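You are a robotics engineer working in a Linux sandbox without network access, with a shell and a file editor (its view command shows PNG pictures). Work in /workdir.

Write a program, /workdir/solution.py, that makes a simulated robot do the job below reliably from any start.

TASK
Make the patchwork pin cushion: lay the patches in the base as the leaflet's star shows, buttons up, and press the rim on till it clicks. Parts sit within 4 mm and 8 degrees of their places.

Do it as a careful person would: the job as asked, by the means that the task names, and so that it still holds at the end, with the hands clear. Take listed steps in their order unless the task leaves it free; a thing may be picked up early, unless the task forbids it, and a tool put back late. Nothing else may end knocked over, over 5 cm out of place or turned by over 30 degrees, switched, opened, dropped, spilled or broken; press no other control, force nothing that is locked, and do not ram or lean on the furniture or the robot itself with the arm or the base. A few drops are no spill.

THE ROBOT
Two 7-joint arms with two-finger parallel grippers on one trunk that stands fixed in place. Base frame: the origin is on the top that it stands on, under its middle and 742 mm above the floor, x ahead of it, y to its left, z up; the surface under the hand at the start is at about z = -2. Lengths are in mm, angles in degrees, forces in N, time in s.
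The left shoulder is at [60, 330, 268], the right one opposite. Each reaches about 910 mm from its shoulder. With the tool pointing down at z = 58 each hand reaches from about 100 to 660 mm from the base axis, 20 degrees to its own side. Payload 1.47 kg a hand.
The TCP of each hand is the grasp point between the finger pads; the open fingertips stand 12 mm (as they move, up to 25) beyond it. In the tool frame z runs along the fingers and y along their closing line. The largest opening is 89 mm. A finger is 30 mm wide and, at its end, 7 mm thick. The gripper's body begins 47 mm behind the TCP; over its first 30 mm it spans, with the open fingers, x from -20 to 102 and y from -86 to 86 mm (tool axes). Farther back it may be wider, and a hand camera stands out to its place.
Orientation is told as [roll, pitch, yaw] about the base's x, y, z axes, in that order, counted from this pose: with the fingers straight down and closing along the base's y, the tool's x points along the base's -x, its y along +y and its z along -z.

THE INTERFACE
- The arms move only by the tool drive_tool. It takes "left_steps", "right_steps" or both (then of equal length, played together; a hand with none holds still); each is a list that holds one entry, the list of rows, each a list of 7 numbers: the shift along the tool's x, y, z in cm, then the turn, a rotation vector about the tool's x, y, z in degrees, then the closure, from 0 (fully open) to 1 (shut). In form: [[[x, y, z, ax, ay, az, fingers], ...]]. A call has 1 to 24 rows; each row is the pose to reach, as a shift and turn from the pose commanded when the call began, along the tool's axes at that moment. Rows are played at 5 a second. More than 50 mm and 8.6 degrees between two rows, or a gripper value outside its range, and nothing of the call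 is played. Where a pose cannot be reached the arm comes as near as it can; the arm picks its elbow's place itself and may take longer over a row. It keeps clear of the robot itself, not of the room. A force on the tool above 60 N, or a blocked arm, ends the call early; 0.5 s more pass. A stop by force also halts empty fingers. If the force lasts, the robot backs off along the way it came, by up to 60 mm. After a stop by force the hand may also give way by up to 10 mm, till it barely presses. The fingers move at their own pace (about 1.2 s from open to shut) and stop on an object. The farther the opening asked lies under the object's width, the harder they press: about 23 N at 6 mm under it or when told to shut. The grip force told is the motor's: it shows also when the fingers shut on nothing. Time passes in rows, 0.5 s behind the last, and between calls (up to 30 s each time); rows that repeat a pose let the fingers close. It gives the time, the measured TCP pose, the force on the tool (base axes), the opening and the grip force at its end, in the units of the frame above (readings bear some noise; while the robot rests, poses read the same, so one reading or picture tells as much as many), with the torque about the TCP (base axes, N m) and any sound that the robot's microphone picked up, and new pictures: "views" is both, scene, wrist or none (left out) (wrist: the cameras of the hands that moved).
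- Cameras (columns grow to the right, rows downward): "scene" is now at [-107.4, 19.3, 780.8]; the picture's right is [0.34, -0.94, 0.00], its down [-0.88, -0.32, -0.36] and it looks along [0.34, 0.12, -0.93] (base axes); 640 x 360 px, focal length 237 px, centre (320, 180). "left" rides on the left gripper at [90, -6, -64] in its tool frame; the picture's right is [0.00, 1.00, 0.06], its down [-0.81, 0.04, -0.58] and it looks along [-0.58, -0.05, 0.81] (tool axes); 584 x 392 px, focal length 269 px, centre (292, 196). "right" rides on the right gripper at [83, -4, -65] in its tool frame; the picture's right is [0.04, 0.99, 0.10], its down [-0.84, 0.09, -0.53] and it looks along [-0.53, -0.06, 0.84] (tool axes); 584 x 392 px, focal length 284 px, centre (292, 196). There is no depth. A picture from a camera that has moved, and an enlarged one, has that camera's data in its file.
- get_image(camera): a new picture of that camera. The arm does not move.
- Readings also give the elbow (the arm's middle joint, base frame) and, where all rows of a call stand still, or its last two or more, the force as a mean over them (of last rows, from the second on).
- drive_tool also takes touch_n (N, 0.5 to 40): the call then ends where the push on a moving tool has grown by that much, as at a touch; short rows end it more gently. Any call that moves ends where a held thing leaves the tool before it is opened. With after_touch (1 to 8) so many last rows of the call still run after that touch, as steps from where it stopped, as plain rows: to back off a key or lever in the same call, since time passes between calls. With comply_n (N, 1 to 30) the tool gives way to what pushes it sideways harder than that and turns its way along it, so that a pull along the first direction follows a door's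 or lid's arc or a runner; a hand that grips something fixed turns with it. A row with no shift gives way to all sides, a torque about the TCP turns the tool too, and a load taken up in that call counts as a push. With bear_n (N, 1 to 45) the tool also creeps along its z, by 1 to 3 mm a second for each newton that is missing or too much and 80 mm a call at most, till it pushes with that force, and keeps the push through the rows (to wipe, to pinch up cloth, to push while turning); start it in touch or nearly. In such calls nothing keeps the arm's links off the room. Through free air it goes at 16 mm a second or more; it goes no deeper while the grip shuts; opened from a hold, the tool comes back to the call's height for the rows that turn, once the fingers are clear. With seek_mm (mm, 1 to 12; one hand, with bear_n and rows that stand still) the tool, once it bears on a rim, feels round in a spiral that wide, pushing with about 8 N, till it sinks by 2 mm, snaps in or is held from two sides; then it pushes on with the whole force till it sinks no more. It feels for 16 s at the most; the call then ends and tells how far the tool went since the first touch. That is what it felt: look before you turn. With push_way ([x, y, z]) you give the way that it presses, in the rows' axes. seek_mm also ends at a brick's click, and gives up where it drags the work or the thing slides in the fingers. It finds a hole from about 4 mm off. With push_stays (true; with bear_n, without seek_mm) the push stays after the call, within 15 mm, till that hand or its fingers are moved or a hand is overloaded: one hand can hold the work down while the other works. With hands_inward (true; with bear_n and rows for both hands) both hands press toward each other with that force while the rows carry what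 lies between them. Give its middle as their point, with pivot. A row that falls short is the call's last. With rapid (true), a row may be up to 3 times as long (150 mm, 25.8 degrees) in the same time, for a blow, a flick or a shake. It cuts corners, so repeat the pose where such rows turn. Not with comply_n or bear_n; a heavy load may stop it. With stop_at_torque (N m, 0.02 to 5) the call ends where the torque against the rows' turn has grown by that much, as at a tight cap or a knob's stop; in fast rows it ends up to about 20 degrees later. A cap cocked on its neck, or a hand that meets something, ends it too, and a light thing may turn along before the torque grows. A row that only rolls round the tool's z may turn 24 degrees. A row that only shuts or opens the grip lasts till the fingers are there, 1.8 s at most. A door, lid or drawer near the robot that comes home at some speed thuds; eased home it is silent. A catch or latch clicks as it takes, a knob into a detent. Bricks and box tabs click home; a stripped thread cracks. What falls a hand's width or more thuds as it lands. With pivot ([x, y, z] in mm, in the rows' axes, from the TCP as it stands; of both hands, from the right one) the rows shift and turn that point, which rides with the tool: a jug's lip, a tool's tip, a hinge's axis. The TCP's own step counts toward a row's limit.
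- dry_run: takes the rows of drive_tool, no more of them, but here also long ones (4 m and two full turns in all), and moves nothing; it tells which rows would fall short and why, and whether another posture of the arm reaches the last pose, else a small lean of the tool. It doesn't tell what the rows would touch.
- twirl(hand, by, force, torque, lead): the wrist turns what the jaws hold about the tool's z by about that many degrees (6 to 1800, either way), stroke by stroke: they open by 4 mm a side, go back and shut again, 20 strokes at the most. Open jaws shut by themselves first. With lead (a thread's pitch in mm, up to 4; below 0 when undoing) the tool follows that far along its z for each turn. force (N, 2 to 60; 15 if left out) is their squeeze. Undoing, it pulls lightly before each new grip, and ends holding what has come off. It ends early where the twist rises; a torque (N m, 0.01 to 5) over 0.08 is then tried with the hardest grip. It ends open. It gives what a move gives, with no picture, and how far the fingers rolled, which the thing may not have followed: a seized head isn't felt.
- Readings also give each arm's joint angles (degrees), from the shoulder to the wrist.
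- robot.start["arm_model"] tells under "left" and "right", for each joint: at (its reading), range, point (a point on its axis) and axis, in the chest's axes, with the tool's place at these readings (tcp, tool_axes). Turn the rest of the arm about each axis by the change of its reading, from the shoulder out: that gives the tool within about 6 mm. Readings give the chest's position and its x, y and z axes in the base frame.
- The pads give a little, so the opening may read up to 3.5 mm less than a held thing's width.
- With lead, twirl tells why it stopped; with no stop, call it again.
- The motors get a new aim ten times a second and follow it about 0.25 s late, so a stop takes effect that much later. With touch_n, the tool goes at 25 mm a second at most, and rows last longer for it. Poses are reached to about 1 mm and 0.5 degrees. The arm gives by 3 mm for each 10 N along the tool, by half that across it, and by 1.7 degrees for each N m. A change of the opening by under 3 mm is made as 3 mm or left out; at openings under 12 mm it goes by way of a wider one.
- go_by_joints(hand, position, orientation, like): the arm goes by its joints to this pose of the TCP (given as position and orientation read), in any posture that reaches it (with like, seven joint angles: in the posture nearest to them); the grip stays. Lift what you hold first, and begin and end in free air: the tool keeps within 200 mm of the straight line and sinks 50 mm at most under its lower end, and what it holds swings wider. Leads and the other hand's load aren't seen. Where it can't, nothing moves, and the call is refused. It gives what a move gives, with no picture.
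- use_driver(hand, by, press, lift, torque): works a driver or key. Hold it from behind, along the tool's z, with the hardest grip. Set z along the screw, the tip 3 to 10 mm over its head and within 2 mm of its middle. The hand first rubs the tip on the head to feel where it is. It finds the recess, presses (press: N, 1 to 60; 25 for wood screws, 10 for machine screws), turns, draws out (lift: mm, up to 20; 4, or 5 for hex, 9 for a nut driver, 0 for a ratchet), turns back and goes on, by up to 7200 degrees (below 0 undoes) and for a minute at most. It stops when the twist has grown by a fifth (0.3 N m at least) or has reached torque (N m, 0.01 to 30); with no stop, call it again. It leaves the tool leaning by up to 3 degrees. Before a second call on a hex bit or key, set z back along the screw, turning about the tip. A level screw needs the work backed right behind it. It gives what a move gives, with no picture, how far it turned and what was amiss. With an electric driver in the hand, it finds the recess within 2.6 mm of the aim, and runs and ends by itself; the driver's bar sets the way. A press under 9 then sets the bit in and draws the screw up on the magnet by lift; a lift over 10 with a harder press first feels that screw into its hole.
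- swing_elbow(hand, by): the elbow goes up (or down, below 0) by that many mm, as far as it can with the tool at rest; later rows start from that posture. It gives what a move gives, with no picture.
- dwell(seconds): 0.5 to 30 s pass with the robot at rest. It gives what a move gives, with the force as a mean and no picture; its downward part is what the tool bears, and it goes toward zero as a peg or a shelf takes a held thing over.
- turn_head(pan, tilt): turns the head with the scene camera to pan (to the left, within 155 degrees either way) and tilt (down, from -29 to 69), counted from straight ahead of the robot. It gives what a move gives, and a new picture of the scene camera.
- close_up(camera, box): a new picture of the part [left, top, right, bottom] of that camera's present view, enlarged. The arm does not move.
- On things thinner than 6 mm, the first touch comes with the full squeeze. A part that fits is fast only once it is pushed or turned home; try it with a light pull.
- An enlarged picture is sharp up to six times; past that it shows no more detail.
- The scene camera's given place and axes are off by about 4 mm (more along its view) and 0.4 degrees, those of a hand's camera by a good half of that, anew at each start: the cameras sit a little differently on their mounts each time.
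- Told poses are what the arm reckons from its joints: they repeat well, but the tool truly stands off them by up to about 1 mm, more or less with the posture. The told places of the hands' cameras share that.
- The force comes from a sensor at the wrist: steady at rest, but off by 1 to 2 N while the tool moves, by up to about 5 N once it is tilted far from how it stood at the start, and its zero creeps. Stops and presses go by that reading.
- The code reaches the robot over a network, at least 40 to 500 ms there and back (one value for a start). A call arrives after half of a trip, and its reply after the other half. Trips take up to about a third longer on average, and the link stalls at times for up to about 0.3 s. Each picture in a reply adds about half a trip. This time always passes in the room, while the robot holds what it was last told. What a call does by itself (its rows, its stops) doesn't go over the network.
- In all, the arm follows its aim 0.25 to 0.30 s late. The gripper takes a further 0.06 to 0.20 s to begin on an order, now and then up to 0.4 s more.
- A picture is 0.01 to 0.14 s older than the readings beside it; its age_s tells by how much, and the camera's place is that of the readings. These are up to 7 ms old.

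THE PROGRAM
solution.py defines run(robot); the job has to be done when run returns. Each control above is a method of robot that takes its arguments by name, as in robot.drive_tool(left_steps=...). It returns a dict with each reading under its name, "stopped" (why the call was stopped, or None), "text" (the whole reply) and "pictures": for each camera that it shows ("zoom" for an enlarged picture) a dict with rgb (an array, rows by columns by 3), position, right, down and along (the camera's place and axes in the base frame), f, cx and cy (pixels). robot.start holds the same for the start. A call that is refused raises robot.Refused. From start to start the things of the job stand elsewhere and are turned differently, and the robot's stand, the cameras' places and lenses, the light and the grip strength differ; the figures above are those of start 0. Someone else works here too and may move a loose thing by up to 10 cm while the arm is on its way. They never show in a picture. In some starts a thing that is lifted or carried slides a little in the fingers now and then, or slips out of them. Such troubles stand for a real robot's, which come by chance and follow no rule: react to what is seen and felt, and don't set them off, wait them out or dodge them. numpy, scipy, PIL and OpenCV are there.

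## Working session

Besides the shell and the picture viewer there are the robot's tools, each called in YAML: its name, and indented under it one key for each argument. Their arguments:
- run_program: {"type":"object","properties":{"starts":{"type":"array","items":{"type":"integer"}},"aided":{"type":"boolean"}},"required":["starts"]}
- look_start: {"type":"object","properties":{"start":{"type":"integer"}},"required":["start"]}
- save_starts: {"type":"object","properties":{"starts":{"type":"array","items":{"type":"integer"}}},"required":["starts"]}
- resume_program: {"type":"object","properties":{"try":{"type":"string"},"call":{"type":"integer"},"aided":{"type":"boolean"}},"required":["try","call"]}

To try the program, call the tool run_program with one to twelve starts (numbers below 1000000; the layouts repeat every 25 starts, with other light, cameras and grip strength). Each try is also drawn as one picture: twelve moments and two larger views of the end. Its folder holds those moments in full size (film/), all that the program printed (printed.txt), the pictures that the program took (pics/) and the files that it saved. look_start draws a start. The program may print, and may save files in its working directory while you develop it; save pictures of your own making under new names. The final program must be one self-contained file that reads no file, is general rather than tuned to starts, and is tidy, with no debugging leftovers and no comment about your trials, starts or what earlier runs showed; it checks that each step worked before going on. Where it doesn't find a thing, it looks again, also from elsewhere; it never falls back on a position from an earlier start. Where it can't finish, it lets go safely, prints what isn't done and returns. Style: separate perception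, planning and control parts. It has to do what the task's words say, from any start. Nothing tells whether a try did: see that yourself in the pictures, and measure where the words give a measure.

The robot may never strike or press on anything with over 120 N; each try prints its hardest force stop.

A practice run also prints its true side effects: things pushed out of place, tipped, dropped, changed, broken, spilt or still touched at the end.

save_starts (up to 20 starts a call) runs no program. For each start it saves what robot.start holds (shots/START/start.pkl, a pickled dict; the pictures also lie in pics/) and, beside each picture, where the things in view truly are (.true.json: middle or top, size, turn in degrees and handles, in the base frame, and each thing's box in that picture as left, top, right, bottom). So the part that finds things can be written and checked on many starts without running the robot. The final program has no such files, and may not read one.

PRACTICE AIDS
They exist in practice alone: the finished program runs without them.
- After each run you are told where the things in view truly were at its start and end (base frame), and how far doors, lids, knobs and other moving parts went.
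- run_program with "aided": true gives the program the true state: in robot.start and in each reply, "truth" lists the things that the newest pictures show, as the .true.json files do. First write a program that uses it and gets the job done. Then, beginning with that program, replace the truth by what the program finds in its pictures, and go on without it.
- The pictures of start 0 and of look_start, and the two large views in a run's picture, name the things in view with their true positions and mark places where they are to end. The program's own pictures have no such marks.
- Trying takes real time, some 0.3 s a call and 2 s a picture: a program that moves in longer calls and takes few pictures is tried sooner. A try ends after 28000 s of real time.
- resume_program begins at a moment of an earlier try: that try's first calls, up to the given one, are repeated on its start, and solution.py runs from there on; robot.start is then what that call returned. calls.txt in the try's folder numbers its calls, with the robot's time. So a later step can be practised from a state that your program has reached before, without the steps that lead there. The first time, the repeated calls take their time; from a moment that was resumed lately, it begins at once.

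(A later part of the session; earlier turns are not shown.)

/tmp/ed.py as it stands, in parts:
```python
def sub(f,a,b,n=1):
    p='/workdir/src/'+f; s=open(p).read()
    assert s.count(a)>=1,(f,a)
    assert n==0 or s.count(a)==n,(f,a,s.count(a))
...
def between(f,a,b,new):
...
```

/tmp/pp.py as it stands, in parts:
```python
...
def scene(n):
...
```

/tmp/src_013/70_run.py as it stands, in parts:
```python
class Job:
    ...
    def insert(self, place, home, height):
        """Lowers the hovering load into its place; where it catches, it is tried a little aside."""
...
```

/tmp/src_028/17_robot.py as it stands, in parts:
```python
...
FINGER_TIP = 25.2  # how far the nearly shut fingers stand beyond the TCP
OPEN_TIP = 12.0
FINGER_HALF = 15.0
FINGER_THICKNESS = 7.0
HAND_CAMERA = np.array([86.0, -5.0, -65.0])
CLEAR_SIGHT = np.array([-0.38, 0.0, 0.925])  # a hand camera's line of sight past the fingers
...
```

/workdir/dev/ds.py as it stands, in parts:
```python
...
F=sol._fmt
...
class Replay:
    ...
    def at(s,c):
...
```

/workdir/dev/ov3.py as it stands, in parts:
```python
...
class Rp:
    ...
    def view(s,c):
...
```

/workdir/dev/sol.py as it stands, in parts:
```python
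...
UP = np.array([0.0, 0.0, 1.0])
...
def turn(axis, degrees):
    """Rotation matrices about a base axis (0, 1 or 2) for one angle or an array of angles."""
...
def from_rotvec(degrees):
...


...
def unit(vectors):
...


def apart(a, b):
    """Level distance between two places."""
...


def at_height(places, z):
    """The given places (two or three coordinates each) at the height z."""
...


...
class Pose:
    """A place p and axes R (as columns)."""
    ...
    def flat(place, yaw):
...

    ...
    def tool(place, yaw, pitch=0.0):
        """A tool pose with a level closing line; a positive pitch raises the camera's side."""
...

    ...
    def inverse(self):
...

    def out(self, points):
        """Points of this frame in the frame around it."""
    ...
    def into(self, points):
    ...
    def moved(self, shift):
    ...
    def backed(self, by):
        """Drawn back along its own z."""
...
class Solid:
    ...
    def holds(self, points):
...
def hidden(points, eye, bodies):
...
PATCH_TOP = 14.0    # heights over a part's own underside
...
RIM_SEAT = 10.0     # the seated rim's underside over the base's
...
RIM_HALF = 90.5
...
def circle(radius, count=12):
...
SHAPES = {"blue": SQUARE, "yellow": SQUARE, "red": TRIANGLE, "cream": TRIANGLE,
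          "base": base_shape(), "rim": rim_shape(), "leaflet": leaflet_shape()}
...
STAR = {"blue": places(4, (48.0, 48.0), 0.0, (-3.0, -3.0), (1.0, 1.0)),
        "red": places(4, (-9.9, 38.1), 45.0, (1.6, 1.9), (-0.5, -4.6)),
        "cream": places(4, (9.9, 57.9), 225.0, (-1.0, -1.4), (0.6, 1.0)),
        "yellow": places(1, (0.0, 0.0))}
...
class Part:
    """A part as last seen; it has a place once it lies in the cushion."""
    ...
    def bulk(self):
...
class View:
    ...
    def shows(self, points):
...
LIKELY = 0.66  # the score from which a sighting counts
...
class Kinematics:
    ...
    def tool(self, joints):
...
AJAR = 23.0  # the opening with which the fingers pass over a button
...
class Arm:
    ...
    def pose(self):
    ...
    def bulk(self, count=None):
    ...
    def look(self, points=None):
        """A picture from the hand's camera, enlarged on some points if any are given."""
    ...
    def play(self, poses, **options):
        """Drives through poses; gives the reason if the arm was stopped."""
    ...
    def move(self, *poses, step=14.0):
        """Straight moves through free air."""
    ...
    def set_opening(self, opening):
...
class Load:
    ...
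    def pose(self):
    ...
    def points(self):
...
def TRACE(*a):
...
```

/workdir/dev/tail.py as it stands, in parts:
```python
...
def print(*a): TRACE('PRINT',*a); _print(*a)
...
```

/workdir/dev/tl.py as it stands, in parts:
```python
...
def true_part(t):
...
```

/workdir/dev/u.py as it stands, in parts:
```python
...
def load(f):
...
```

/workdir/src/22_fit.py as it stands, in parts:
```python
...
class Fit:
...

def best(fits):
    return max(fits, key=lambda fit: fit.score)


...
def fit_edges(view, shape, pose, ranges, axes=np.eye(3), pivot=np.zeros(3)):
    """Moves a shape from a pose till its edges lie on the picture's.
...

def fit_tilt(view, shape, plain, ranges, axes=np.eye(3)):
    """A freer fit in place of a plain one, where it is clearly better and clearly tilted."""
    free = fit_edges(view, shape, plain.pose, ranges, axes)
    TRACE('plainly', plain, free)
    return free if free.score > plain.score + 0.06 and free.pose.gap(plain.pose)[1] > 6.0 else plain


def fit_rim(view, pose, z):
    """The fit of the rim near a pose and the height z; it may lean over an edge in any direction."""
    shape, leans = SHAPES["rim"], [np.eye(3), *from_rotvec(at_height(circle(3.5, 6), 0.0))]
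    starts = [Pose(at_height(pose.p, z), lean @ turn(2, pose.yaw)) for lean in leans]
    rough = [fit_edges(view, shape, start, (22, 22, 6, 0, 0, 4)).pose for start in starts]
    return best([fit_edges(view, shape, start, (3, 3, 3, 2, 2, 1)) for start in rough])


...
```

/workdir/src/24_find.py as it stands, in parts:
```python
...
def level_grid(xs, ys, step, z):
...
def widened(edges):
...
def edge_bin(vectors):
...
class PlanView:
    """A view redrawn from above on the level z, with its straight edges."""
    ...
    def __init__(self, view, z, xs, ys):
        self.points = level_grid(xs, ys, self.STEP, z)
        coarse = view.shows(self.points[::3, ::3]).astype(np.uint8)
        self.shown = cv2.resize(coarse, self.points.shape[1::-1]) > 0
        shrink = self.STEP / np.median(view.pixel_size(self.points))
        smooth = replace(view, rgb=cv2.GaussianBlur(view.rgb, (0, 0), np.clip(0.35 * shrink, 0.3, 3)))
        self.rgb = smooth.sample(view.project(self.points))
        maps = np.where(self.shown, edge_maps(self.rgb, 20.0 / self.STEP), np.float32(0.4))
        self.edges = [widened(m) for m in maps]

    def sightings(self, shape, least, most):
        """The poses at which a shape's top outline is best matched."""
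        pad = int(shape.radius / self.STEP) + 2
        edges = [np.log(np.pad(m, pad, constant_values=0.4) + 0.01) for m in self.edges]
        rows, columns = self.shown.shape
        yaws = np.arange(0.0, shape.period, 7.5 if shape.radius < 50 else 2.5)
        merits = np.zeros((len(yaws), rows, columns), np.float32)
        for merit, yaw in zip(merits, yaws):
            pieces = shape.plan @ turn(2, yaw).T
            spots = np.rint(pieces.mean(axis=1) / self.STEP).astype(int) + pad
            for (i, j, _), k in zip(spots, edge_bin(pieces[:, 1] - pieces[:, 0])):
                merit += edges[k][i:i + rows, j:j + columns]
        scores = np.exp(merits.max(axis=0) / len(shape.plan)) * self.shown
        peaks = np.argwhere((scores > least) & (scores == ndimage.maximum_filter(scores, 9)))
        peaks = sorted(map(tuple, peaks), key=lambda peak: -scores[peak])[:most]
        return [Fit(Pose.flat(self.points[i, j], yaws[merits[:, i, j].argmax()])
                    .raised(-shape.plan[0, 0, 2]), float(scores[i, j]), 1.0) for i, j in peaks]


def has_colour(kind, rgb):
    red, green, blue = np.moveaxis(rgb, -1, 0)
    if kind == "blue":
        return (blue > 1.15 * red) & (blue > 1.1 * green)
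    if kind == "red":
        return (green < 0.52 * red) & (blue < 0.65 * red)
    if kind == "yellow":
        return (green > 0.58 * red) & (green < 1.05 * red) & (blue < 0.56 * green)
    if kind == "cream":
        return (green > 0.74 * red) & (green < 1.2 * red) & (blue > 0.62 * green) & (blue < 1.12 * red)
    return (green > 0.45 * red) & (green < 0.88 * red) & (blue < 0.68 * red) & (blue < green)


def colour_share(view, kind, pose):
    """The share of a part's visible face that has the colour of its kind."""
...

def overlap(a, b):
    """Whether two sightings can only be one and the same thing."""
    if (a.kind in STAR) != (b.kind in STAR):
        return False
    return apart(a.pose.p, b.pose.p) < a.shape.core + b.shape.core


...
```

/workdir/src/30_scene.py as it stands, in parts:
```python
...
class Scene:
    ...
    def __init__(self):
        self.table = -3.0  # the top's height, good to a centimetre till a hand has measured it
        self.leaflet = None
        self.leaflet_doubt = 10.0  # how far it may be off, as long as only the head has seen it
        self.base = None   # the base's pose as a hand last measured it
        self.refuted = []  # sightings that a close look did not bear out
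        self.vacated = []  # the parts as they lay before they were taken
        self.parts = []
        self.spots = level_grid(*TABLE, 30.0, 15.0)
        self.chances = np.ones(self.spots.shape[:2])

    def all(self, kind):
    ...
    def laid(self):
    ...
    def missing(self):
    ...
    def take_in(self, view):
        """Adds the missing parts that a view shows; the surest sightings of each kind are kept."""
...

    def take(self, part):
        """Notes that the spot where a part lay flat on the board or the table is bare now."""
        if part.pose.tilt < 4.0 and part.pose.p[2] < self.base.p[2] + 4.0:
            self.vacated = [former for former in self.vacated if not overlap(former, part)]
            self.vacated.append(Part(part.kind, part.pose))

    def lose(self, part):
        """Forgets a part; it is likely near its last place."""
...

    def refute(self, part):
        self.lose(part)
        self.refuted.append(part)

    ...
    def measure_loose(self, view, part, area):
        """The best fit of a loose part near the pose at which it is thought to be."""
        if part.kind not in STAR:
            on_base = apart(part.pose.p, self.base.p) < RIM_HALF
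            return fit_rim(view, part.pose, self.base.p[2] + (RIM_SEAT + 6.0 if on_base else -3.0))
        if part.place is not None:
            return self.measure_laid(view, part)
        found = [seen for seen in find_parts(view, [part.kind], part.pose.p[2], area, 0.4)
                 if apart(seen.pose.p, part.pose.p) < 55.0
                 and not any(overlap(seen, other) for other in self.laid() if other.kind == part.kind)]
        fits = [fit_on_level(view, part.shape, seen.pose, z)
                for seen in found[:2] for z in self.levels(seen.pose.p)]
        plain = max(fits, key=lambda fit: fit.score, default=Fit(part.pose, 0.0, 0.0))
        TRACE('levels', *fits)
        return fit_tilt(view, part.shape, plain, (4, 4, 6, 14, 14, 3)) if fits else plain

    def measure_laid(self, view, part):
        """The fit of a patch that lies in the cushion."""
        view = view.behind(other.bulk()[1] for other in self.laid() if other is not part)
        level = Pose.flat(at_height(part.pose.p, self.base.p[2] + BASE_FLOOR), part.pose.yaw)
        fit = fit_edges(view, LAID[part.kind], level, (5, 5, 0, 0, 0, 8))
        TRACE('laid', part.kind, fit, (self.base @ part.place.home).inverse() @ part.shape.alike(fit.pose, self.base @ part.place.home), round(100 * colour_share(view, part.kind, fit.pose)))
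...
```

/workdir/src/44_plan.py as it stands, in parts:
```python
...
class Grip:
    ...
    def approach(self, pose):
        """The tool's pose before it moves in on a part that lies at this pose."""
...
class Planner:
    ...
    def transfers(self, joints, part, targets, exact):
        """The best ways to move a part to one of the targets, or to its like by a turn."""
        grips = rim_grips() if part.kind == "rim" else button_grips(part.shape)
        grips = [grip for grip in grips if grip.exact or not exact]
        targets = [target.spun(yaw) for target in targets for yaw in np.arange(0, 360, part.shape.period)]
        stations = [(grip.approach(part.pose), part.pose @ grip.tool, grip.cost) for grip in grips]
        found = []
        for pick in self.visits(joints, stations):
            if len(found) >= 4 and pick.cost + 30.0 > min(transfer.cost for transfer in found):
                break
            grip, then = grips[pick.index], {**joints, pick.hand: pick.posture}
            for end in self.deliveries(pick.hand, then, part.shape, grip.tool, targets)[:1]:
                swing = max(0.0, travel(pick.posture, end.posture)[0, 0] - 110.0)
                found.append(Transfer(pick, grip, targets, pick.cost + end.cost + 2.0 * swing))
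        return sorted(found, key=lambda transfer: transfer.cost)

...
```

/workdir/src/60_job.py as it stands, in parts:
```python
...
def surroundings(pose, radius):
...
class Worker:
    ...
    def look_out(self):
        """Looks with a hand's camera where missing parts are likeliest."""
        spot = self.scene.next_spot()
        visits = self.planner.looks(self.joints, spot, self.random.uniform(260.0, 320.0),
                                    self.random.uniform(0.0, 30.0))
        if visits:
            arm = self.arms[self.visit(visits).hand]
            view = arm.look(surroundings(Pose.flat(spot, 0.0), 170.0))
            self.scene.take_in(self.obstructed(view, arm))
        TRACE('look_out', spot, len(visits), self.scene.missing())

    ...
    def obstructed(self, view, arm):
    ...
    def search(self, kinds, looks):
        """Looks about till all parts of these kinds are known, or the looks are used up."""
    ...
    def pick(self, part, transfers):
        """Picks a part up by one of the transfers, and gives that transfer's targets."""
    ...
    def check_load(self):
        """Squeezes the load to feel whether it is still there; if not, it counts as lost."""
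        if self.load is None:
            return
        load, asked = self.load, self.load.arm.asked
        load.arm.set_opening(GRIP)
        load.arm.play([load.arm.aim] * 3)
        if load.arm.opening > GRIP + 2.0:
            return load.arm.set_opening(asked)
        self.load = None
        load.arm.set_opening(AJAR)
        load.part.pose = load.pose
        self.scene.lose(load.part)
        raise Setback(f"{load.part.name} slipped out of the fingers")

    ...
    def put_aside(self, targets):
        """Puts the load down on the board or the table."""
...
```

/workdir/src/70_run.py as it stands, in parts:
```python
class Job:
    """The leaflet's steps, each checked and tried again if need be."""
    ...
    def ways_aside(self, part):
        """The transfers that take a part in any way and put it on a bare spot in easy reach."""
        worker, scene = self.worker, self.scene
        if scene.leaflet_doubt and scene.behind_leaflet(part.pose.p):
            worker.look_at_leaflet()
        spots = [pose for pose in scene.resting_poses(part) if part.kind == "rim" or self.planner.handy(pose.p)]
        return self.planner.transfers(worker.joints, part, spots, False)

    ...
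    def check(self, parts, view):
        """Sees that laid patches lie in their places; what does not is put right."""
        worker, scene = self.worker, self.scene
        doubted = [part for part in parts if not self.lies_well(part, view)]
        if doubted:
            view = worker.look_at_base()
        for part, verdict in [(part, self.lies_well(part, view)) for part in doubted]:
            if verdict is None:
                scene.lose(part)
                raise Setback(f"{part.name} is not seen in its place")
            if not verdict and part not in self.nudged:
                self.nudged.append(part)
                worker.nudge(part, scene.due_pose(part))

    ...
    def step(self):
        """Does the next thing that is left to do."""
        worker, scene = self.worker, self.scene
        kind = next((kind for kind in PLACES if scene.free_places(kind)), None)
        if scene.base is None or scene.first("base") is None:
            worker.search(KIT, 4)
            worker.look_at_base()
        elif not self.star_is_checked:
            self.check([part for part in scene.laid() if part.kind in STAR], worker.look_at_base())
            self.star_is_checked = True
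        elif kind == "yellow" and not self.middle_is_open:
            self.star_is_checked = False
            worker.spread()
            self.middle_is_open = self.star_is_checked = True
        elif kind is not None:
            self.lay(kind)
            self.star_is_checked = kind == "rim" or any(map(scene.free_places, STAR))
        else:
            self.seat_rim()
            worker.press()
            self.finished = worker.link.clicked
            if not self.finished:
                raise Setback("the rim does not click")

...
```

```bash
cd /workdir && cat src/12_solid.py; sed -n 1,105p src/42_room.py; cat dev/logger.py dev/tail.py; grep -n "def true_part" -A12 dev/tl.py
```

```text
@dataclass(frozen=True, eq=False)
class Solid:
    """A convex body: the points x with normals @ x <= reach."""
    normals: np.ndarray
    reach: np.ndarray

    @staticmethod
    def around(points):
        planes = np.unique(ConvexHull(points).equations.round(5), axis=0)
        return Solid(planes[:, :3], -planes[:, 3])

    @staticmethod
    def box(xs, ys, zs):
        return Solid(np.vstack([np.eye(3), -np.eye(3)]),
                     np.array([max(xs), max(ys), max(zs), -min(xs), -min(ys), -min(zs)], float))

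    def placed(self, pose):
        normals = self.normals @ pose.R.T
        return Solid(normals, self.reach + normals @ pose.p)

    def grown(self, by):
        return Solid(self.normals, self.reach + by)

    def holds(self, points):
        return (points @ self.normals.T <= self.reach).all(axis=-1)

    def hides(self, points, eye):
        """Which points have this body between them and the eye."""
        slack = self.reach - eye @ self.normals.T
        rate = (points - eye) @ self.normals.T
        rate = np.where(np.abs(rate) < 1e-9, 1e-9, rate)
        share = slack / rate
        enters = np.where(rate < 0, share, 0.0).max(axis=-1)
        leaves = np.where(rate > 0, share, 1.0).min(axis=-1)
        return enters < leaves


@dataclass(frozen=True, eq=False)
class Balls:
    """A body made of spheres."""
    middles: np.ndarray
    radii: np.ndarray

    def hides(self, points, eye):
        rays, offsets = points - eye, self.middles - eye
        along = unit(rays) @ offsets.T
        nearest = np.clip(along, 0.0, length(rays)[..., None])
        return (length(offsets) ** 2 + nearest * (nearest - 2 * along) < self.radii ** 2).any(-1)

    def distance(self, points):
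        gaps = cdist(points.reshape(-1, 3), self.middles) - self.radii
        return gaps.min(axis=1).reshape(points.shape[:-1])


@dataclass(frozen=True, eq=False)
class Block:
    """A box given by the pose of its middle and its half sizes."""
    pose: Pose
    half: tuple

    def distance(self, points):
        return length(np.maximum(np.abs(self.pose.into(points)) - self.half, 0.0))

    def hides(self, points, eye):
        return Solid.box(*((-h, h) for h in self.half)).placed(self.pose).hides(points, eye)


def hidden(points, eye, bodies):
    covered = np.zeros(np.shape(points - eye)[:-1], bool)
    for body in bodies:
        covered |= body.hides(points, eye)
    return covered


def cut_line(a, b, pitch, trim=0.0):
    """A line as an array (n, 2, 3) of short pieces, leaving out `trim` at both ends."""
    a, b = np.asarray(a, float), np.asarray(b, float)
    inset = trim * unit(b - a)
    count = max(1, round((length(b - a) - 2 * trim) / pitch))
    stops = np.linspace(a + inset, b - inset, count + 1)
    return np.stack([stops[:-1], stops[1:]], axis=1)


def cut_loop(corners, z, pitch, trim=0.0):
    """The sides of a level polygon as short pieces; sides too short to trim are left out."""
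    corners = at_height(corners, z)
    sides = zip(corners, np.roll(corners, -1, axis=0))
    return np.concatenate([cut_line(a, b, pitch, trim) for a, b in sides if length(b - a) > 4 * trim])


LEAFLET = (Block(Pose(np.array([0.0, -19.0, 134.0]), turn(0, -30.3)), (210, 3, 151)),
           Block(Pose(np.array([0.0, 45.0, 95.0]), turn(0, 16.7)), (126, 15, 100)))


class Room:
    """The free space of one arm: it keeps off the table's things, the other arm and itself."""

    def __init__(self, kinematics, scene, other_arm, load=np.zeros((0, 3))):
        self.kinematics, self.load = kinematics, load
        self.table, self.base = scene.table, scene.first("base")
        beyond_post = Block(Pose.flat((-400.0, -1.2 * kinematics.shoulder[1], 400.0), 0), (310, 380, 600))
        self.bodies = [other_arm, HEAD, *POST, beyond_post]
        self.leaflet, self.doubt = [], scene.leaflet_doubt
        if scene.leaflet is not None:
            stand = Pose(at_height(scene.leaflet.p, scene.table), scene.leaflet.R)
            self.leaflet = [replace(block, pose=stand @ block.pose) for block in LEAFLET]
        links = np.concatenate([kinematics.links, np.full(len(load), 8)])
        self.radii = np.concatenate([kinematics.radii, np.zeros(len(load))])
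        self.margins = np.select([links == 0, links <= 2], [-np.inf, 12.0], 24.0)
        self.swift, self.hand = links >= 4, links >= 7
        self.fingers = np.arange(len(links)) >= len(kinematics.links) - 3
        self.heights = np.select([links <= 2, links <= 6], [-np.inf, 75.0], 50.0)
        near, far = links[:, None], links[None]
        self.pairs = np.nonzero((near <= 2) & (far >= 5) | (near <= 4) & (far >= 7))

    def gaps(self, postures, working=False):
        """The room left in each posture: to each body, the table, the surroundings and the arm itself.

        At work the arm is slow: it may come nearer, and fingers and load may go down to the table.
        """
        origins, axes = self.kinematics.frames(postures)
        spheres = np.concatenate([self.kinematics.spheres(postures),
                                  origins[:, 7:] + self.load @ axes[:, 7].swapaxes(1, 2)], axis=1)
        margins = np.where(working & self.hand, 14.0, self.margins)
        gaps = [body.distance(spheres) - margins for body in self.bodies]
        berths = margins + self.doubt + np.where(self.swift & (not working), 10.0, -10.0)
        gaps += [block.distance(spheres) - berths for block in self.leaflet]
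        height = spheres[..., 2] - self.table - np.where(working & self.fingers, -np.inf, self.heights)
        inside = WORK_RADIUS - apart(spheres, self.base.pose.p) if self.base else -np.inf
        aloft = np.minimum(height - 220.0, 680.0 - apart(spheres, self.kinematics.shoulder))
        gaps = [gap - self.radii for gap in (*gaps, height, np.maximum(inside, aloft))]
        a, b = self.pairs
        gaps.append(length(spheres[:, a] - spheres[:, b]) - self.radii[a] - self.radii[b]
                    - (14.0 if working else 22.0))
        return np.stack([gap.min(axis=1) for gap in gaps], axis=1)

    def spare(self, postures, working=False):
        return self.gaps(postures, working).min(axis=1)

    def strain(self, postures):
        """How awkward postures are: twisted, stretched or near a joint's end."""
        low, high = self.kinematics.range.T
        to_end = np.minimum(postures - low, high - postures)
        return (0.25 * np.abs(postures[:, 2]) + 0.2 * np.abs(postures[:, 4])
                + 4.0 * np.maximum(18.0 - to_end, 0.0).sum(axis=1)
                + 4.0 * np.maximum(np.abs(postures[:, 3] - 105.0) - 47.0, 0.0)
                + 0.5 * np.maximum(15.0 - postures[:, 5], 0.0))

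    def ways_in(self, high, low):
        """The postures at the pose `high` that can go straight on to `low`, and their costs."""
        above, below = self.kinematics.postures(high), self.kinematics.postures(low)
        if not len(above) or not len(below):
            return np.zeros((0, 7)), np.zeros(0)
        leeway = np.array([20.0, 50.0, 25.0, 70.0, 30.0, 50.0, 30.0])
        change = cdist(above / leeway, below / leeway)
        below = below[change.argmin(axis=1)]
        cost = np.maximum(self.strain(above), self.strain(below)) + 1e3 * (change.min(axis=1) > 1.3)
        best = np.argsort(cost)[:120:2]
        above, below, cost = above[best], below[best], cost[best]
        gaps = np.minimum(self.gaps(above, working=True), self.gaps(below, working=True))
        spare, from_itself = gaps.min(axis=1), gaps[:, -1]
        good = (spare > 0.0) & (cost < 1e3)
        cost += 3.0 * np.maximum(25.0 - spare, 0.0) + 18.0 * np.maximum(19.0 - from_itself, 0.0)
        return above[good], cost[good]


JOINT_WEIGHTS = np.array([1.0, 1.0, 0.8, 0.8, 0.5, 0.5, 0.3])


def travel(starts, goals):
    """The effort (starts, goals) of going from each posture to each other."""
    return cdist(np.atleast_2d(starts) * JOINT_WEIGHTS, np.atleast_2d(goals) * JOINT_WEIGHTS)


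def regular(postures):
    """Whether the arm can be sent to these postures; it can only pass through a straight wrist."""
    return (np.abs(postures[..., 5]) > 26.0) | (np.abs(np.abs(postures[..., 4]) - 85.0) > 32.0)


class Router:
    """Finds a chain of straight joint moves between two postures."""

    def __init__(self, room, start, goal):
        self.room, self.start, self.goal = room, start, goal
        self.end_gaps = room.gaps(np.array([start, goal]))
        self.random = np.random.default_rng(0)

    def sweep(self, a, b):
        return np.linspace(a, b, int(travel(a, b)[0, 0] / 2.0) + 3)

    def trace(self, a, b):
        return self.room.kinematics.frames(self.sweep(a, b))[0][:, 7]


import pickle as _pk, time as _tm
class Logged:
    def __init__(s,robot):
        s._r=robot; s.start=robot.start; s.Refused=robot.Refused; s._f=open('log.pkl','wb'); s._put('start',{},robot.start)
    def _put(s,name,kw,r):
        r=dict(r)
        if 'pictures' in r: r['pictures']={c:{**{k:v for k,v in p.items() if k!='rgb'},'sum':int(np.asarray(p['rgb']).sum(dtype=np.int64))} for c,p in r['pictures'].items()}
        _pk.dump((name,kw,r),s._f); s._f.flush()
    def __getattr__(s,name):
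        f=getattr(s._r,name)
        def g(**kw):
            try: r=f(**kw)
            except s._r.Refused as e: s._put(name,kw,{'refused':str(e)}); raise
            s._put(name,kw,r); return r
        return g

_run=run
def print(*a): TRACE('PRINT',*a); _print(*a)
def run(robot):
    _tf[0]=open('trace.txt','w'); _tf[1]=-1
    put=Logged._put
    def _put(s,n,kw,r): _tf[1]+=1; _tf[2]=r.get('time',_tf[2]); put(s,n,kw,r); r.get('heard') and TRACE('HEARD',r['heard']); (r.get('stopped') and 'as much as was asked' not in r['stopped']) and TRACE('STOP',n,r['stopped'])
    Logged._put=_put
    _run(Logged(robot))
5:def true_part(t):
6-    c=np.array(t['centre'],float); n=t['name']
7-    if 'square' in n: return 'sq',Pose.flat(c-13*UP,t['yaw'])
8-    if 'three' in n: return 'tr',Pose.flat(Pose.flat(c-9*UP,t['yaw']).out([-4.5,-4.5,0]),t['yaw']+45)
9-    if 'rim' in n: return 'rim',Pose.flat(c-10*UP,t['yaw'])
10-    if 'cushion base' in n: return 'base',Pose.flat(c-11*UP,t['yaw'])
11-    if 'leaflet' in n: return 'leaflet',Pose.flat(c-133*UP,t['yaw'])
12-    if 'board' in n: return 'board',Pose.flat(c-4*UP,t['yaw'])
13-    return n,Pose.flat(c,0)
14-def balls(L,r,hands=HANDS,grow=4):
15-    B=[]
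16-    for h in hands:
17-        K=Kinematics(L[0][2]['arm_model'][h],L[0][2]['chest position']); B.append(Balls(K.spheres(r[h+'_joint angles'])[0],K.radii+grow))
```

```bash
cd /workdir && cp -r src /tmp/src_040 && python3 - <<'E'
import sys; sys.path.insert(0,'dev')
from ed import *
between('24_find.py','    def sightings(self, shape, least, most):','def has_colour','''    def sightings(self, shape, least, most, lean=np.eye(3)):
        """The poses at which a shape's top outline is best matched, if it leans like this."""
        top = shape.plan[0, 0, 2]
        turns = lean @ turn(2, np.arange(0.0, shape.period, 7.5 if shape.radius < 50 else 2.5))
        outlines = np.einsum("tij,nej->tnei", turns, shape.plan - top * UP)
        outlines -= outlines[..., 2:] * self.sight / self.sight[2]
        cells = np.rint(outlines.mean(axis=2) / self.STEP).astype(int)
        bins = edge_bin(outlines[:, :, 1] - outlines[:, :, 0])
        pad, (rows, columns) = np.abs(cells).max(), self.shown.shape
        edges = np.pad(self.edges, ((0, 0), (pad, pad), (pad, pad)), constant_values=np.log(0.41))
        merits = np.zeros((len(turns), rows, columns), np.float32)
        for merit, its_cells, its_bins in zip(merits, cells + pad, bins):
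            for (i, j, _), k in zip(its_cells, its_bins):
                merit += edges[k, i:i + rows, j:j + columns]
        scores = np.exp(merits.max(axis=0) / len(shape.plan)) * self.shown
        peaks = np.argwhere((scores > least) & (scores == ndimage.maximum_filter(scores, 9)))
        peaks = sorted(map(tuple, peaks), key=lambda peak: -scores[peak])[:most]
        return [Fit(Pose(self.points[i, j], turns[merits[:, i, j].argmax()]).backed(top),
                    float(scores[i, j]), 1.0) for i, j in peaks]


''')
sub('24_find.py','''        self.edges = [widened(m) for m in maps]
''','''        self.edges = np.log(np.array([widened(m) for m in maps]) + np.float32(0.01))
''')
sub('24_find.py','''        coarse = view.shows(''','''        self.sight = self.points.mean(axis=(0, 1)) - view.camera.p
        coarse = view.shows(''')
sub('24_find.py','def overlap(a, b):','''LEANS = from_rotvec(at_height([(0.0, 0.0), *circle(18.0, 6), *circle(36.0, 12)], 0.0))


def find_stray(view, kind, places, known):
    """The best fit of a patch near some places, however it leans, that is none of the known ones."""
    shape, eye = SHAPES[kind], view.camera.p
    taken = [solid for part in known for solid in part.bulk()]
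    sightings = []
    for x, y, z in places:
        plan = PlanView(view, z + PATCH_TOP, (x - 70.0, x + 70.0), (y - 70.0, y + 70.0))
        sightings += [seen for lean in LEANS for seen in plan.sightings(shape, 0.5, 8, lean)
                      if colour_share(view, kind, seen.pose) > 0.55
                      and hidden(2 * seen.pose.out(shape.face) - eye, eye, taken).mean() < 0.5]
    sightings.sort(key=lambda seen: -seen.score)
    return best([fit_freely(view, shape, seen.pose) for seen in sightings[:20]])


def overlap(a, b):''')
sub('22_fit.py','''def best(fits):
    return max(fits, key=lambda fit: fit.score)
''','''def best(fits):
    return max(fits, key=lambda fit: fit.score, default=Fit(Pose.flat(np.zeros(3), 0.0), 0.0, 0.0))
''')
sub('22_fit.py','def fit_rim(','''def fit_freely(view, shape, pose):
    """The fit of a patch whose lean and whose distance from the camera are known only roughly."""
    sight = unit(pose.p - view.camera.p)
    across = unit(np.cross(view.camera.R[:, 1], sight))
    axes = np.column_stack([across, np.cross(sight, across), sight])
    rough = fit_edges(view, shape, pose, (4, 4, 14, 10, 10, 6), axes)
    return fit_edges(view, shape, rough.pose, (2, 2, 10, 6, 6, 3), axes)


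def fit_rim(''')
E
dev/build.sh; cat > /tmp/st.py <<'E'
import sys,time; sys.path.insert(0,'/workdir/dev')
from ds import *
R=Replay('039_start104')
for c in range(329,400):
    if R.L[c][0]=='close_up' and R.L[c][1]['camera']!='scene':
        arm,v,tr=R.at(c)
        if not v.shows(np.array([[290,100,26.]]))[0]: continue
        P=[true_part(t) for t in tr if 'three' in t['name'] and t.get('tilt',0)<10]
        base=Pose.flat((296.9,55.2,-.3),10.7)
        known=[Part('cream',p) for k,p in P if 50<apart(p.p,base.p)<70]
        t=time.time(); f=find_stray(v,'cream',level_grid((230,371),(40,181),70,18.).reshape(-1,3),known)
        print(c,F(v.camera.p),F(f),F(f.pose.out([-6.36*-1,0,9])),round(time.time()-t,1),[t for t in tr if t.get('tilt',0)>10 and 'patch' in t['name']])
E
python3 /tmp/st.py
```

```text
331 [298.3  72.9 279. ] fit<289.4 99.7 27.1 y-113.7 t33.9> s0.73 v1.00 [290.5  98.8  38. ] 2.2 [{'name': 'three-cornered patch', 'centre': [290.0, 100.0, 26.0], 'size': [42.0, 42.0, 26.0], 'yaw': -162.0, 'tilt': 34, 'foot_top_z': [7.0, 45.0]}]
333 [297.7 108.2 320.5] fit<289.4 100.6 25.6 y-113.5 t34.5> s0.70 v1.00 [290.7  99.8  36.5] 1.9 [{'name': 'three-cornered patch', 'centre': [290.0, 100.0, 26.0], 'size': [42.0, 42.0, 26.0], 'yaw': -162.0, 'tilt': 34, 'foot_top_z': [7.0, 45.0]}]
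335 [359.7 225.6 285.1] fit<290.7 103.8 25.4 y27.6 t33.4> s0.59 v0.87 [299.  109.5  29.9] 1.9 [{'name': 'three-cornered patch', 'centre': [290.0, 100.0, 26.0], 'size': [42.0, 42.0, 26.0], 'yaw': -162.0, 'tilt': 34, 'foot_top_z': [7.0, 45.0]}]
337 [243.5  11.7 330.9] fit<287.1 96.2 34.3 y-114.0 t32.0> s0.77 v1.00 [287.8  95.   45.2] 2.0 [{'name': 'three-cornered patch', 'centre': [290.0, 100.0, 26.0], 'size': [42.0, 42.0, 26.0], 'yaw': -162.0, 'tilt': 34, 'foot_top_z': [7.0, 45.0]}]
352 [270.4  23.4 172.2] fit<288.3 94.5 31.0 y-114.4 t32.6> s0.63 v1.00 [289.   93.5  42. ] 2.9 [{'name': 'three-cornered patch', 'centre': [290.0, 100.0, 26.0], 'size': [42.0, 42.0, 26.0], 'yaw': -162.0, 'tilt': 34, 'foot_top_z': [7.0, 45.0]}]
354 [281.7  80.8 312.6] fit<289.7 99.8 26.3 y-113.8 t33.6> s0.74 v1.00 [290.6  98.9  37.3] 2.0 [{'name': 'three-cornered patch', 'centre': [290.0, 100.0, 26.0], 'size': [42.0, 42.0, 26.0], 'yaw': -162.0, 'tilt': 34, 'foot_top_z': [7.0, 45.0]}]
356 [378.9 168.3 309.2] fit<288.4 99.6 16.9 y-113.8 t35.3> s0.74 v1.00 [289.6  99.   27.9] 2.0 [{'name': 'three-cornered patch', 'centre': [290.0, 100.0, 26.0], 'size': [42.0, 42.0, 26.0], 'yaw': -162.0, 'tilt': 34, 'foot_top_z': [7.0, 45.0]}]
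358 [223.1 -40.4 324.9] fit<287.6 95.9 30.8 y-114.2 t29.8> s0.78 v0.91 [288.2  94.3  41.7] 1.9 [{'name': 'three-cornered patch', 'centre': [290.0, 100.0, 26.0], 'size': [42.0, 42.0, 26.0], 'yaw': -162.0, 'tilt': 34, 'foot_top_z': [7.0, 45.0]}]
373 [157.4 -56.8 304.4] fit<271.4 96.0 18.7 y18.9 t36.1> s0.56 v0.53 [279.5 101.6  23.6] 1.8 [{'name': 'three-cornered patch', 'centre': [290.0, 100.0, 26.0], 'size': [42.0, 42.0, 26.0], 'yaw': -162.0, 'tilt': 34, 'foot_top_z': [7.0, 45.0]}]
392 [269.4  23.3 172.4] fit<287.9 94.1 31.6 y-113.3 t33.0> s0.62 v1.00 [289.1  92.9  42.5] 2.8 [{'name': 'three-cornered patch', 'centre': [290.0, 100.0, 26.0], 'size': [42.0, 42.0, 26.0], 'yaw': -162.0, 'tilt': 34, 'foot_top_z': [7.0, 45.0]}]
394 [280.6  82.6 293.7] fit<289.9 99.5 26.2 y-114.0 t33.3> s0.76 v1.00 [290.6  98.8  37.2] 2.0 [{'name': 'three-cornered patch', 'centre': [290.0, 100.0, 26.0], 'size': [42.0, 42.0, 26.0], 'yaw': -162.0, 'tilt': 34, 'foot_top_z': [7.0, 45.0]}]
396 [373.  139.7 277.8] fit<289.2 100.4 19.5 y-113.9 t34.7> s0.76 v1.00 [290.4  99.6  30.5] 2.1 [{'name': 'three-cornered patch', 'centre': [290.0, 100.0, 26.0], 'size': [42.0, 42.0, 26.0], 'yaw': -162.0, 'tilt': 34, 'foot_top_z': [7.0, 45.0]}]
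398 [219.2  -1.5 317. ] fit<284.6 96.0 32.6 y111.1 t35.9> s0.75 v0.88 [284.9 105.3  38.4] 2.0 [{'name': 'three-cornered patch', 'centre': [290.0, 100.0, 26.0], 'size': [42.0, 42.0, 26.0], 'yaw': -162.0, 'tilt': 34, 'foot_top_z': [7.0, 45.0]}]
```

```bash
cd /workdir && python3 - <<'E'
import sys; sys.path.insert(0,'dev')
from ed import *
sub('30_scene.py','''        self.vacated = []''','''        self.dropped = []  # the patches as they were when they got out of hand
        self.vacated = []''')
sub('30_scene.py','''    def take(self, part):''','''    def take_in_strays(self, view):
        """Adds the missing patches that lie askew near where they were dropped."""
        for lost in reversed(self.dropped):
            places = at_height(lost.pose.p, self.table + 20.0) + level_grid((-70, 71), (-70, 71), 70.0, 0.0)
            if lost.kind in self.missing():
                fit = find_stray(view, lost.kind, places[view.shows(places)], self.all(lost.kind))
                TRACE('stray', lost.kind, fit)
                if fit.score * np.sqrt(fit.seen) > 0.5:
                    self.parts.append(Part(lost.kind, fit.pose, LIKELY))

    def intruder(self):
        """A part that lies in or on the base but not in a place."""
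        loose = [part for part in self.parts if part.place is None and part.kind != "base"]
        return next((part for part in loose if self.over_base(part.pose.p)), None)

    def over_base(self, place):
        return np.abs(self.base.into(place)[:2]).max() < RIM_HALF

    def crowded(self, part, tool):
        """Whether other parts are in the way of fingers that take a part at this pose of the tool."""
        near = [other for other in self.parts
                if other is not part and apart(other.pose.p, tool.p) < other.shape.radius + 50.0]
        return any(solid.holds(other.pose.into(tool.out(FINGERTIPS))).any()
                   for other in near for solid in other.shape.bulk)

    def take(self, part):''')
sub('30_scene.py','''    def refute(self, part):''','''    def drop(self, part):
        self.lose(part)
        self.dropped += [part] if part.kind in STAR else []

    def refute(self, part):''')
sub('30_scene.py','''        plain = max(fits, key=lambda fit: fit.score, default=Fit(part.pose, 0.0, 0.0))
        TRACE('levels', *fits)
        return fit_tilt(view, part.shape, plain, (4, 4, 6, 14, 14, 3)) if fits else plain
''','''        TRACE('levels', *fits)
        fit = fit_tilt(view, part.shape, best(fits)) if fits else best(fits)
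        if fit.score > 0.55 or not any(lost.kind == part.kind for lost in self.dropped):
            return fit
        stray = find_stray(view, part.kind, [part.pose.p], set(self.all(part.kind)) - {part})
        TRACE('stray close', stray)
        return stray if stray.score > fit.score + 0.06 else fit
''')
sub('30_scene.py','''            on_base = apart(part.pose.p, self.base.p) < RIM_HALF
            return fit_rim(view, part.pose, self.base.p[2] + (RIM_SEAT + 6.0 if on_base else -3.0))
''','''            rise = RIM_SEAT + 6.0 if self.over_base(part.pose.p) else -3.0
            return fit_rim(view, part.pose, self.base.p[2] + rise)
''')
sub('22_fit.py','''def fit_tilt(view, shape, plain, ranges, axes=np.eye(3)):
    """A freer fit in place of a plain one, where it is clearly better and clearly tilted."""
    free = fit_edges(view, shape, plain.pose, ranges, axes)''','''def fit_tilt(view, shape, plain):
    """A freer fit in place of a level one, where it is clearly better and clearly tilted."""
    free = fit_edges(view, shape, plain.pose, (4, 4, 6, 14, 14, 3))''')
sub('17_robot.py','''OPEN_TIP = 12.0
''','')
sub('17_robot.py','''HAND_CAMERA =''','''FINGERTIPS = np.array(list(itertools.product(range(-15, 16, 5), (-19, -12, 12, 19), (12.0, FINGER_TIP))))
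HAND_CAMERA =''')
sub('44_plan.py','''        stations = [(grip.approach(part.pose), part.pose @ grip.tool, grip.cost) for grip in grips]
''','''        stations = [(grip.approach(part.pose), part.pose @ grip.tool,
                     grip.cost + 200.0 * self.scene.crowded(part, part.pose @ grip.tool)) for grip in grips]
''')
sub('60_job.py','''        self.scene.lose(load.part)''','''        self.scene.drop(load.part)''')
sub('60_job.py','''            view = arm.look(surroundings(Pose.flat(spot, 0.0), 170.0))
            self.scene.take_in(self.obstructed(view, arm))
''','''            view = self.obstructed(arm.look(surroundings(Pose.flat(spot, 0.0), 170.0)), arm)
            self.scene.take_in(view)
            self.scene.take_in_strays(view)
''')
sub('70_run.py','''                scene.lose(part)
''','''                scene.drop(part)
''')
sub('70_run.py','''        elif not self.star_is_checked:
''','''        elif scene.intruder():
            self.middle_is_open = self.star_is_checked = False
            worker.put_aside(worker.pick(scene.intruder(), self.ways_aside(scene.intruder())))
        elif not self.star_is_checked:
''')
sub('70_run.py','''        worker, scene = self.worker, self.scene
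        kind = next(''','''        worker, scene = self.worker, self.scene
        worker.search([part.kind for part in scene.dropped], 2)
        kind = next(''')
E
cat > dev/ex10.py <<'E'

# drops patches over the base
_ins=Job.insert_patch
_st={'n':0,'r':None}
def _drop(self,place,home):
    w=self.worker; arm=w.load.arm
    if _st['r'] is None: _st['r']=np.random.default_rng(int(abs(self.scene.base.p[0]*1000))%9973); _st['at']=set(_st['r'].choice(13,4,replace=False))
    r=_st['r']; n=len(self.scene.laid())
    if n in _st['at']:
        _st['at'].discard(n)
        arm.move(arm.aim.moved(np.array([*r.normal(0,7,2),-r.uniform(0,30)])))
        TRACE('DROP',w.load.part.kind,self.scene.base.inverse()@w.load.pose)
        a=arm.asked; arm.set_opening(AJAR); arm.play([arm.aim]*2); arm.asked=a; w.check_load()
    return _ins(self,place,home)
Job.insert_patch=_drop
E
dev/build.sh dev dev/ex10.py
```

```text
(no output)
```

run_program:
  starts: [115,116,117,119]
  aided: true

```text
start 115: the program ran to its end; ended at 950 s after 522 calls; force stops 0; side effects: none; picture: runs/041_start115/film.png
truly, at the start (base frame, mm): square patch middle [342.0, -154.0, 15.0], turned 17.0 degrees; square patch middle [259.0, -170.0, 15.0], turned 16.0 degrees; square patch middle [838.0, -504.0, 7.0], turned 36.0 degrees; square patch middle [200.0, -289.0, 15.0], turned 8.0 degrees; three-cornered patch middle [293.0, -376.0, 11.0], turned 15.0 degrees; three-cornered patch middle [740.0, -353.0, 3.0], turned 65.0 degrees; three-cornered patch middle [175.0, -192.0, 11.0], turned 8.0 degrees; three-cornered patch middle [274.0, -279.0, 11.0], turned 16.0 degrees; three-cornered patch middle [385.0, -352.0, 11.0], turned -173.0 degrees; three-cornered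 patch middle [840.0, -397.0, 3.0], turned 144.0 degrees; three-cornered patch middle [364.0, -248.0, 11.0], turned -171.0 degrees; three-cornered patch middle [430.0, -130.0, 11.0], turned -165.0 degrees; cushion rim middle [742.0, -73.0, 12.0], turned -166.0 degrees; pin cushion leaflet middle [352.0, 35.0, 127.0], turned 9.0 degrees; brown project board middle [513.0, -223.0, -2.0], turned 11.0 degrees; weighted cushion base middle [522.0, -267.0, 13.0], turned 11.0 degrees
truly, at the end (base frame, mm): square patch middle [523.0, -267.0, 25.0], turned 11.0 degrees; square patch middle [484.0, -325.0, 25.0], turned 101.0 degrees; square patch middle [465.0, -229.0, 25.0], turned 11.0 degrees; square patch middle [580.0, -306.0, 25.0], turned -79.0 degrees; square patch middle [561.0, -210.0, 25.0], turned 101.0 degrees; three-cornered patch middle [507.0, -227.0, 21.0], turned 11.0 degrees; three-cornered patch middle [536.0, -309.0, 21.0], turned -169.0 degrees; three-cornered patch middle [480.0, -283.0, 21.0], turned 101.0 degrees; three-cornered patch middle [563.0, -255.0, 21.0], turned -79.0 degrees; three-cornered patch middle [519.0, -213.0, 21.0], turned -170.0 degrees; three-cornered patch middle [576.0, -264.0, 21.0], turned 100.0 degrees; three-cornered patch middle [527.0, -322.0, 21.0], turned 12.0 degrees; three-cornered patch middle [467.0, -270.0, 21.0], turned -79.0 degrees; cushion rim middle [522.0, -267.0, 22.0], turned 101.0 degrees; crank pencil sharpener crank middle [260.0, 899.0, 107.0], turned to 0.0 degrees (shut 0.0, open 360.0); crank pencil sharpener middle [249.0, 953.0, 59.0], turned -79.0 degrees
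truly, parts that move: crank pencil sharpener crank turns from 0 (shut) to 360 (open) degrees: 0 at the start, 0 to 0 on the way, 0 at the end; hole punch lever turns from 0 (shut) to 60 (open) degrees: -0 at the start, -0 to -0 on the way, -0 at the end; seal embosser lever turns from 0 (shut) to 60 (open) degrees: -0 at the start, -0 to -0 on the way, -0 at the end
Setback: a blue patch slipped out of the fingers
Setback: a blue patch lies otherwise than planned for
Setback: a red patch slipped out of the fingers
Setback: a red patch lies otherwise than planned for
Setback: a red patch slipped out of the fingers
Setback: a red patch lies otherwise than planned for
Setback: a cream patch slipped out of the fingers
Setback: a cream patch lies otherwise than planned for
The pin cushion is made.

start 116: the program ran to its end; ended at 754 s after 471 calls; force stops 0; side effects: patch yellow0 is still touched; picture: runs/041_start116/film.png
truly, at the start (base frame, mm): square patch middle [420.0, -110.0, 17.0], turned 92.0 degrees; square patch middle [611.0, -291.0, 17.0], turned 82.0 degrees; square patch middle [413.0, -195.0, 17.0], turned 91.0 degrees; square patch middle [879.0, 373.0, 9.0], turned -18.0 degrees; square patch middle [512.0, -283.0, 17.0], turned 83.0 degrees; three-cornered patch middle [621.0, -217.0, 13.0], turned 90.0 degrees; three-cornered patch middle [716.0, 194.0, 5.0], turned -95.0 degrees; three-cornered patch middle [412.0, -282.0, 13.0], turned 83.0 degrees; three-cornered patch middle [521.0, -209.0, 13.0], turned 91.0 degrees; three-cornered patch middle [622.0, -122.0, 13.0], turned -98.0 degrees; three-cornered patch middle [765.0, 330.0, 5.0], turned -134.0 degrees; three-cornered patch middle [516.0, -114.0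, 13.0], turned -96.0 degrees; three-cornered patch middle [420.0, -19.0, 13.0], turned -90.0 degrees; cushion rim middle [467.0, 317.0, 14.0], turned -99.0 degrees; pin cushion leaflet middle [237.0, -12.0, 129.0], turned 90.0 degrees; brown project board middle [532.0, 37.0, 0.0], turned 86.0 degrees
truly, at the end (base frame, mm): square patch middle [414.0, -15.0, 88.0], turned 48.0 degrees; square patch middle [532.0, 86.0, 27.0], turned 85.0 degrees; square patch middle [524.0, -12.0, 27.0], turned 86.0 degrees; square patch middle [629.0, 78.0, 27.0], turned -94.0 degrees; square patch middle [622.0, -19.0, 27.0], turned 86.0 degrees; three-cornered patch middle [572.0, 77.0, 23.0], turned -4.0 degrees; three-cornered patch middle [624.0, 36.0, 23.0], turned -95.0 degrees; three-cornered patch middle [579.0, -12.0, 23.0], turned 175.0 degrees; three-cornered patch middle [533.0, 31.0, 23.0], turned 85.0 degrees; three-cornered patch middle [523.0, 44.0, 23.0], turned -95.0 degrees; three-cornered patch middle [587.0, 84.0, 23.0], turned 175.0 degrees; three-cornered patch middle [631.0, 21.0, 23.0], turned 86.0 degrees; three-cornered patch middle [564.0, -21.0, 23.0], turned -4.0 degrees; cushion rim middle [467.0, 317.0, 14.0], turned -99.0 degrees; brown project board middle [532.0, 37.0, 0.0], turned 86.0 degrees; pin cushion leaflet middle [237.0, -12.0, 129.0], turned 90.0 degrees
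Setback: a blue patch slipped out of the fingers
Setback: a red patch slipped out of the fingers
Setback: the fingers did not come down on a red patch as they should
Setback: a cream patch slipped out of the fingers
Setback: a yellow patch slipped out of the fingers
Setback: a yellow patch lies otherwise than planned for
Setback: a spot that looked bare is not
Setback: a spot that looked bare is not
Setback: a spot that looked bare is not
Setback: a spot that looked bare is not
Setback: a spot that looked bare is not
Setback: a spot that looked bare is not
Setback: a spot that looked bare is not
Setback: a spot that looked bare is not
Setback: a spot that looked bare is not
Setback: a spot that looked bare is not
Setback: a spot that looked bare is not
Not done: the rim has not clicked; parts not laid: 1 x yellow, 1 x rim.

start 117: the program ran to its end; ended at 915 s after 554 calls; force stops 0; side effects: none; picture: runs/041_start117/film.png
truly, at the start (base frame, mm): square patch middle [385.0, 263.0, 12.0], turned -87.0 degrees; square patch middle [188.0, 438.0, 12.0], turned -97.0 degrees; square patch middle [389.0, 348.0, 12.0], turned -88.0 degrees; square patch middle [29.0, -155.0, 4.0], turned 16.0 degrees; square patch middle [288.0, 433.0, 12.0], turned -96.0 degrees; three-cornered patch middle [181.0, 364.0, 8.0], turned -89.0 degrees; three-cornered patch middle [159.0, -25.0, 8.0], turned -91.0 degrees; three-cornered patch middle [388.0, 435.0, 8.0], turned -96.0 degrees; three-cornered patch middle [281.0, 359.0, 8.0], turned -88.0 degrees; three-cornered patch middle [183.0, 269.0, 8.0], turned 83.0 degrees; three-cornered patch middle [4.0, -233.0, 0.0], turned -102.0 degrees; three-cornered patch middle [289.0, 265.0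, 8.0], turned 85.0 degrees; three-cornered patch middle [387.0, 173.0, 8.0], turned 91.0 degrees; cushion rim middle [310.0, -216.0, 9.0], turned -7.0 degrees; pin cushion leaflet middle [552.0, 144.0, 123.0], turned -90.0 degrees; brown project board middle [278.0, 113.0, -5.0], turned -93.0 degrees
truly, at the end (base frame, mm): square patch middle [233.0, 116.0, 22.0], turned -93.0 degrees; square patch middle [187.0, 167.0, 22.0], turned -3.0 degrees; square patch middle [279.0, 64.0, 22.0], turned 177.0 degrees; square patch middle [182.0, 70.0, 22.0], turned -93.0 degrees; square patch middle [284.0, 162.0, 22.0], turned -93.0 degrees; three-cornered patch middle [238.0, 73.0, 18.0], turned 177.0 degrees; three-cornered patch middle [277.0, 121.0, 18.0], turned -93.0 degrees; three-cornered patch middle [189.0, 112.0, 18.0], turned 87.0 degrees; three-cornered patch middle [228.0, 159.0, 18.0], turned -3.0 degrees; three-cornered patch middle [287.0, 105.0, 18.0], turned 87.0 degrees; three-cornered patch middle [178.0, 124.0, 18.0], turned -93.0 degrees; three-cornered patch middle [224.0, 62.0, 18.0], turned -1.0 degrees; three-cornered patch middle [242.0, 170.0, 18.0], turned 177.0 degrees; cushion rim middle [233.0, 116.0, 19.0], turned -3.0 degrees
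Setback: a blue patch slipped out of the fingers
Setback: a red patch slipped out of the fingers
Setback: a red patch lies otherwise than planned for
Setback: a cream patch slipped out of the fingers
Setback: a cream patch lies otherwise than planned for
Setback: a cream patch slipped out of the fingers
The pin cushion is made.

start 119: the program ran to its end; ended at 931 s after 532 calls; force stops 0; side effects: none; picture: runs/041_start119/film.png
truly, at the start (base frame, mm): square patch middle [429.0, 34.0, 20.0], turned -70.0 degrees; square patch middle [191.0, 145.0, 20.0], turned -80.0 degrees; square patch middle [409.0, 117.0, 20.0], turned -71.0 degrees; square patch middle [288.0, 169.0, 20.0], turned -79.0 degrees; three-cornered patch middle [205.0, 72.0, 16.0], turned -72.0 degrees; three-cornered patch middle [296.0, -307.0, 16.0], turned -74.0 degrees; three-cornered patch middle [383.0, 200.0, 16.0], turned -79.0 degrees; three-cornered patch middle [302.0, 96.0, 16.0], turned -71.0 degrees; three-cornered patch middle [233.0, -18.0, 16.0], turned 100.0 degrees; three-cornered patch middle [337.0, 8.0, 16.0], turned 102.0 degrees; three-cornered patch middle [458.0, -52.0, 16.0], turned 108.0 degrees; cushion rim middle [535.0, -413.0, 17.0], turned 82.0 degrees; pin cushion leaflet middle [617.0, 14.0, 132.0], turned -73.0 degrees; brown project board middle [369.0, -140.0, 3.0], turned -76.0 degrees; weighted cushion base middle [326.0, -151.0, 18.0], turned -76.0 degrees; teal t-shirt middle [795.0, -427.0, 27.0], its own corners (two of the hem, then the upper outer ends) [[730.0, -425.0, 1.0], [779.0, -503.0, 1.0], [814.0, -522.0, 0.0], [733.0, -358.0, 0.0]], the middle of its top edge [897.0, -424.0, 1.0], 20% lying open
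truly, at the end (base frame, mm): square patch middle [326.0, -151.0, 30.0], turned -76.0 degrees; square patch middle [384.0, -187.0, 30.0], turned -77.0 degrees; square patch middle [362.0, -92.0, 30.0], turned -76.0 degrees; square patch middle [267.0, -116.0, 30.0], turned -166.0 degrees; square patch middle [290.0, -210.0, 30.0], turned -166.0 degrees; three-cornered patch middle [343.0, -192.0, 26.0], turned -166.0 degrees; three-cornered patch middle [367.0, -135.0, 26.0], turned -76.0 degrees; three-cornered patch middle [286.0, -167.0, 26.0], turned 104.0 degrees; three-cornered patch middle [309.0, -112.0, 26.0], turned 14.0 degrees; three-cornered patch middle [320.0, -97.0, 26.0], turned -166.0 degrees; three-cornered patch middle [332.0, -206.0, 26.0], turned 14.0 degrees; three-cornered patch middle [273.0, -157.0, 26.0], turned -76.0 degrees; three-cornered patch middle [380.0, -145.0, 26.0], turned 103.0 degrees; cushion rim middle [326.0, -151.0, 27.0], turned 14.0 degrees
Setback: a blue patch slipped out of the fingers
Setback: a blue patch lies otherwise than planned for
Setback: a blue patch slipped out of the fingers
Setback: a blue patch lies otherwise than planned for
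Setback: a cream patch slipped out of the fingers
Setback: a cream patch lies otherwise than planned for
Setback: a cream patch slipped out of the fingers
Setback: a cream patch lies otherwise than planned for
The pin cushion is made.
```

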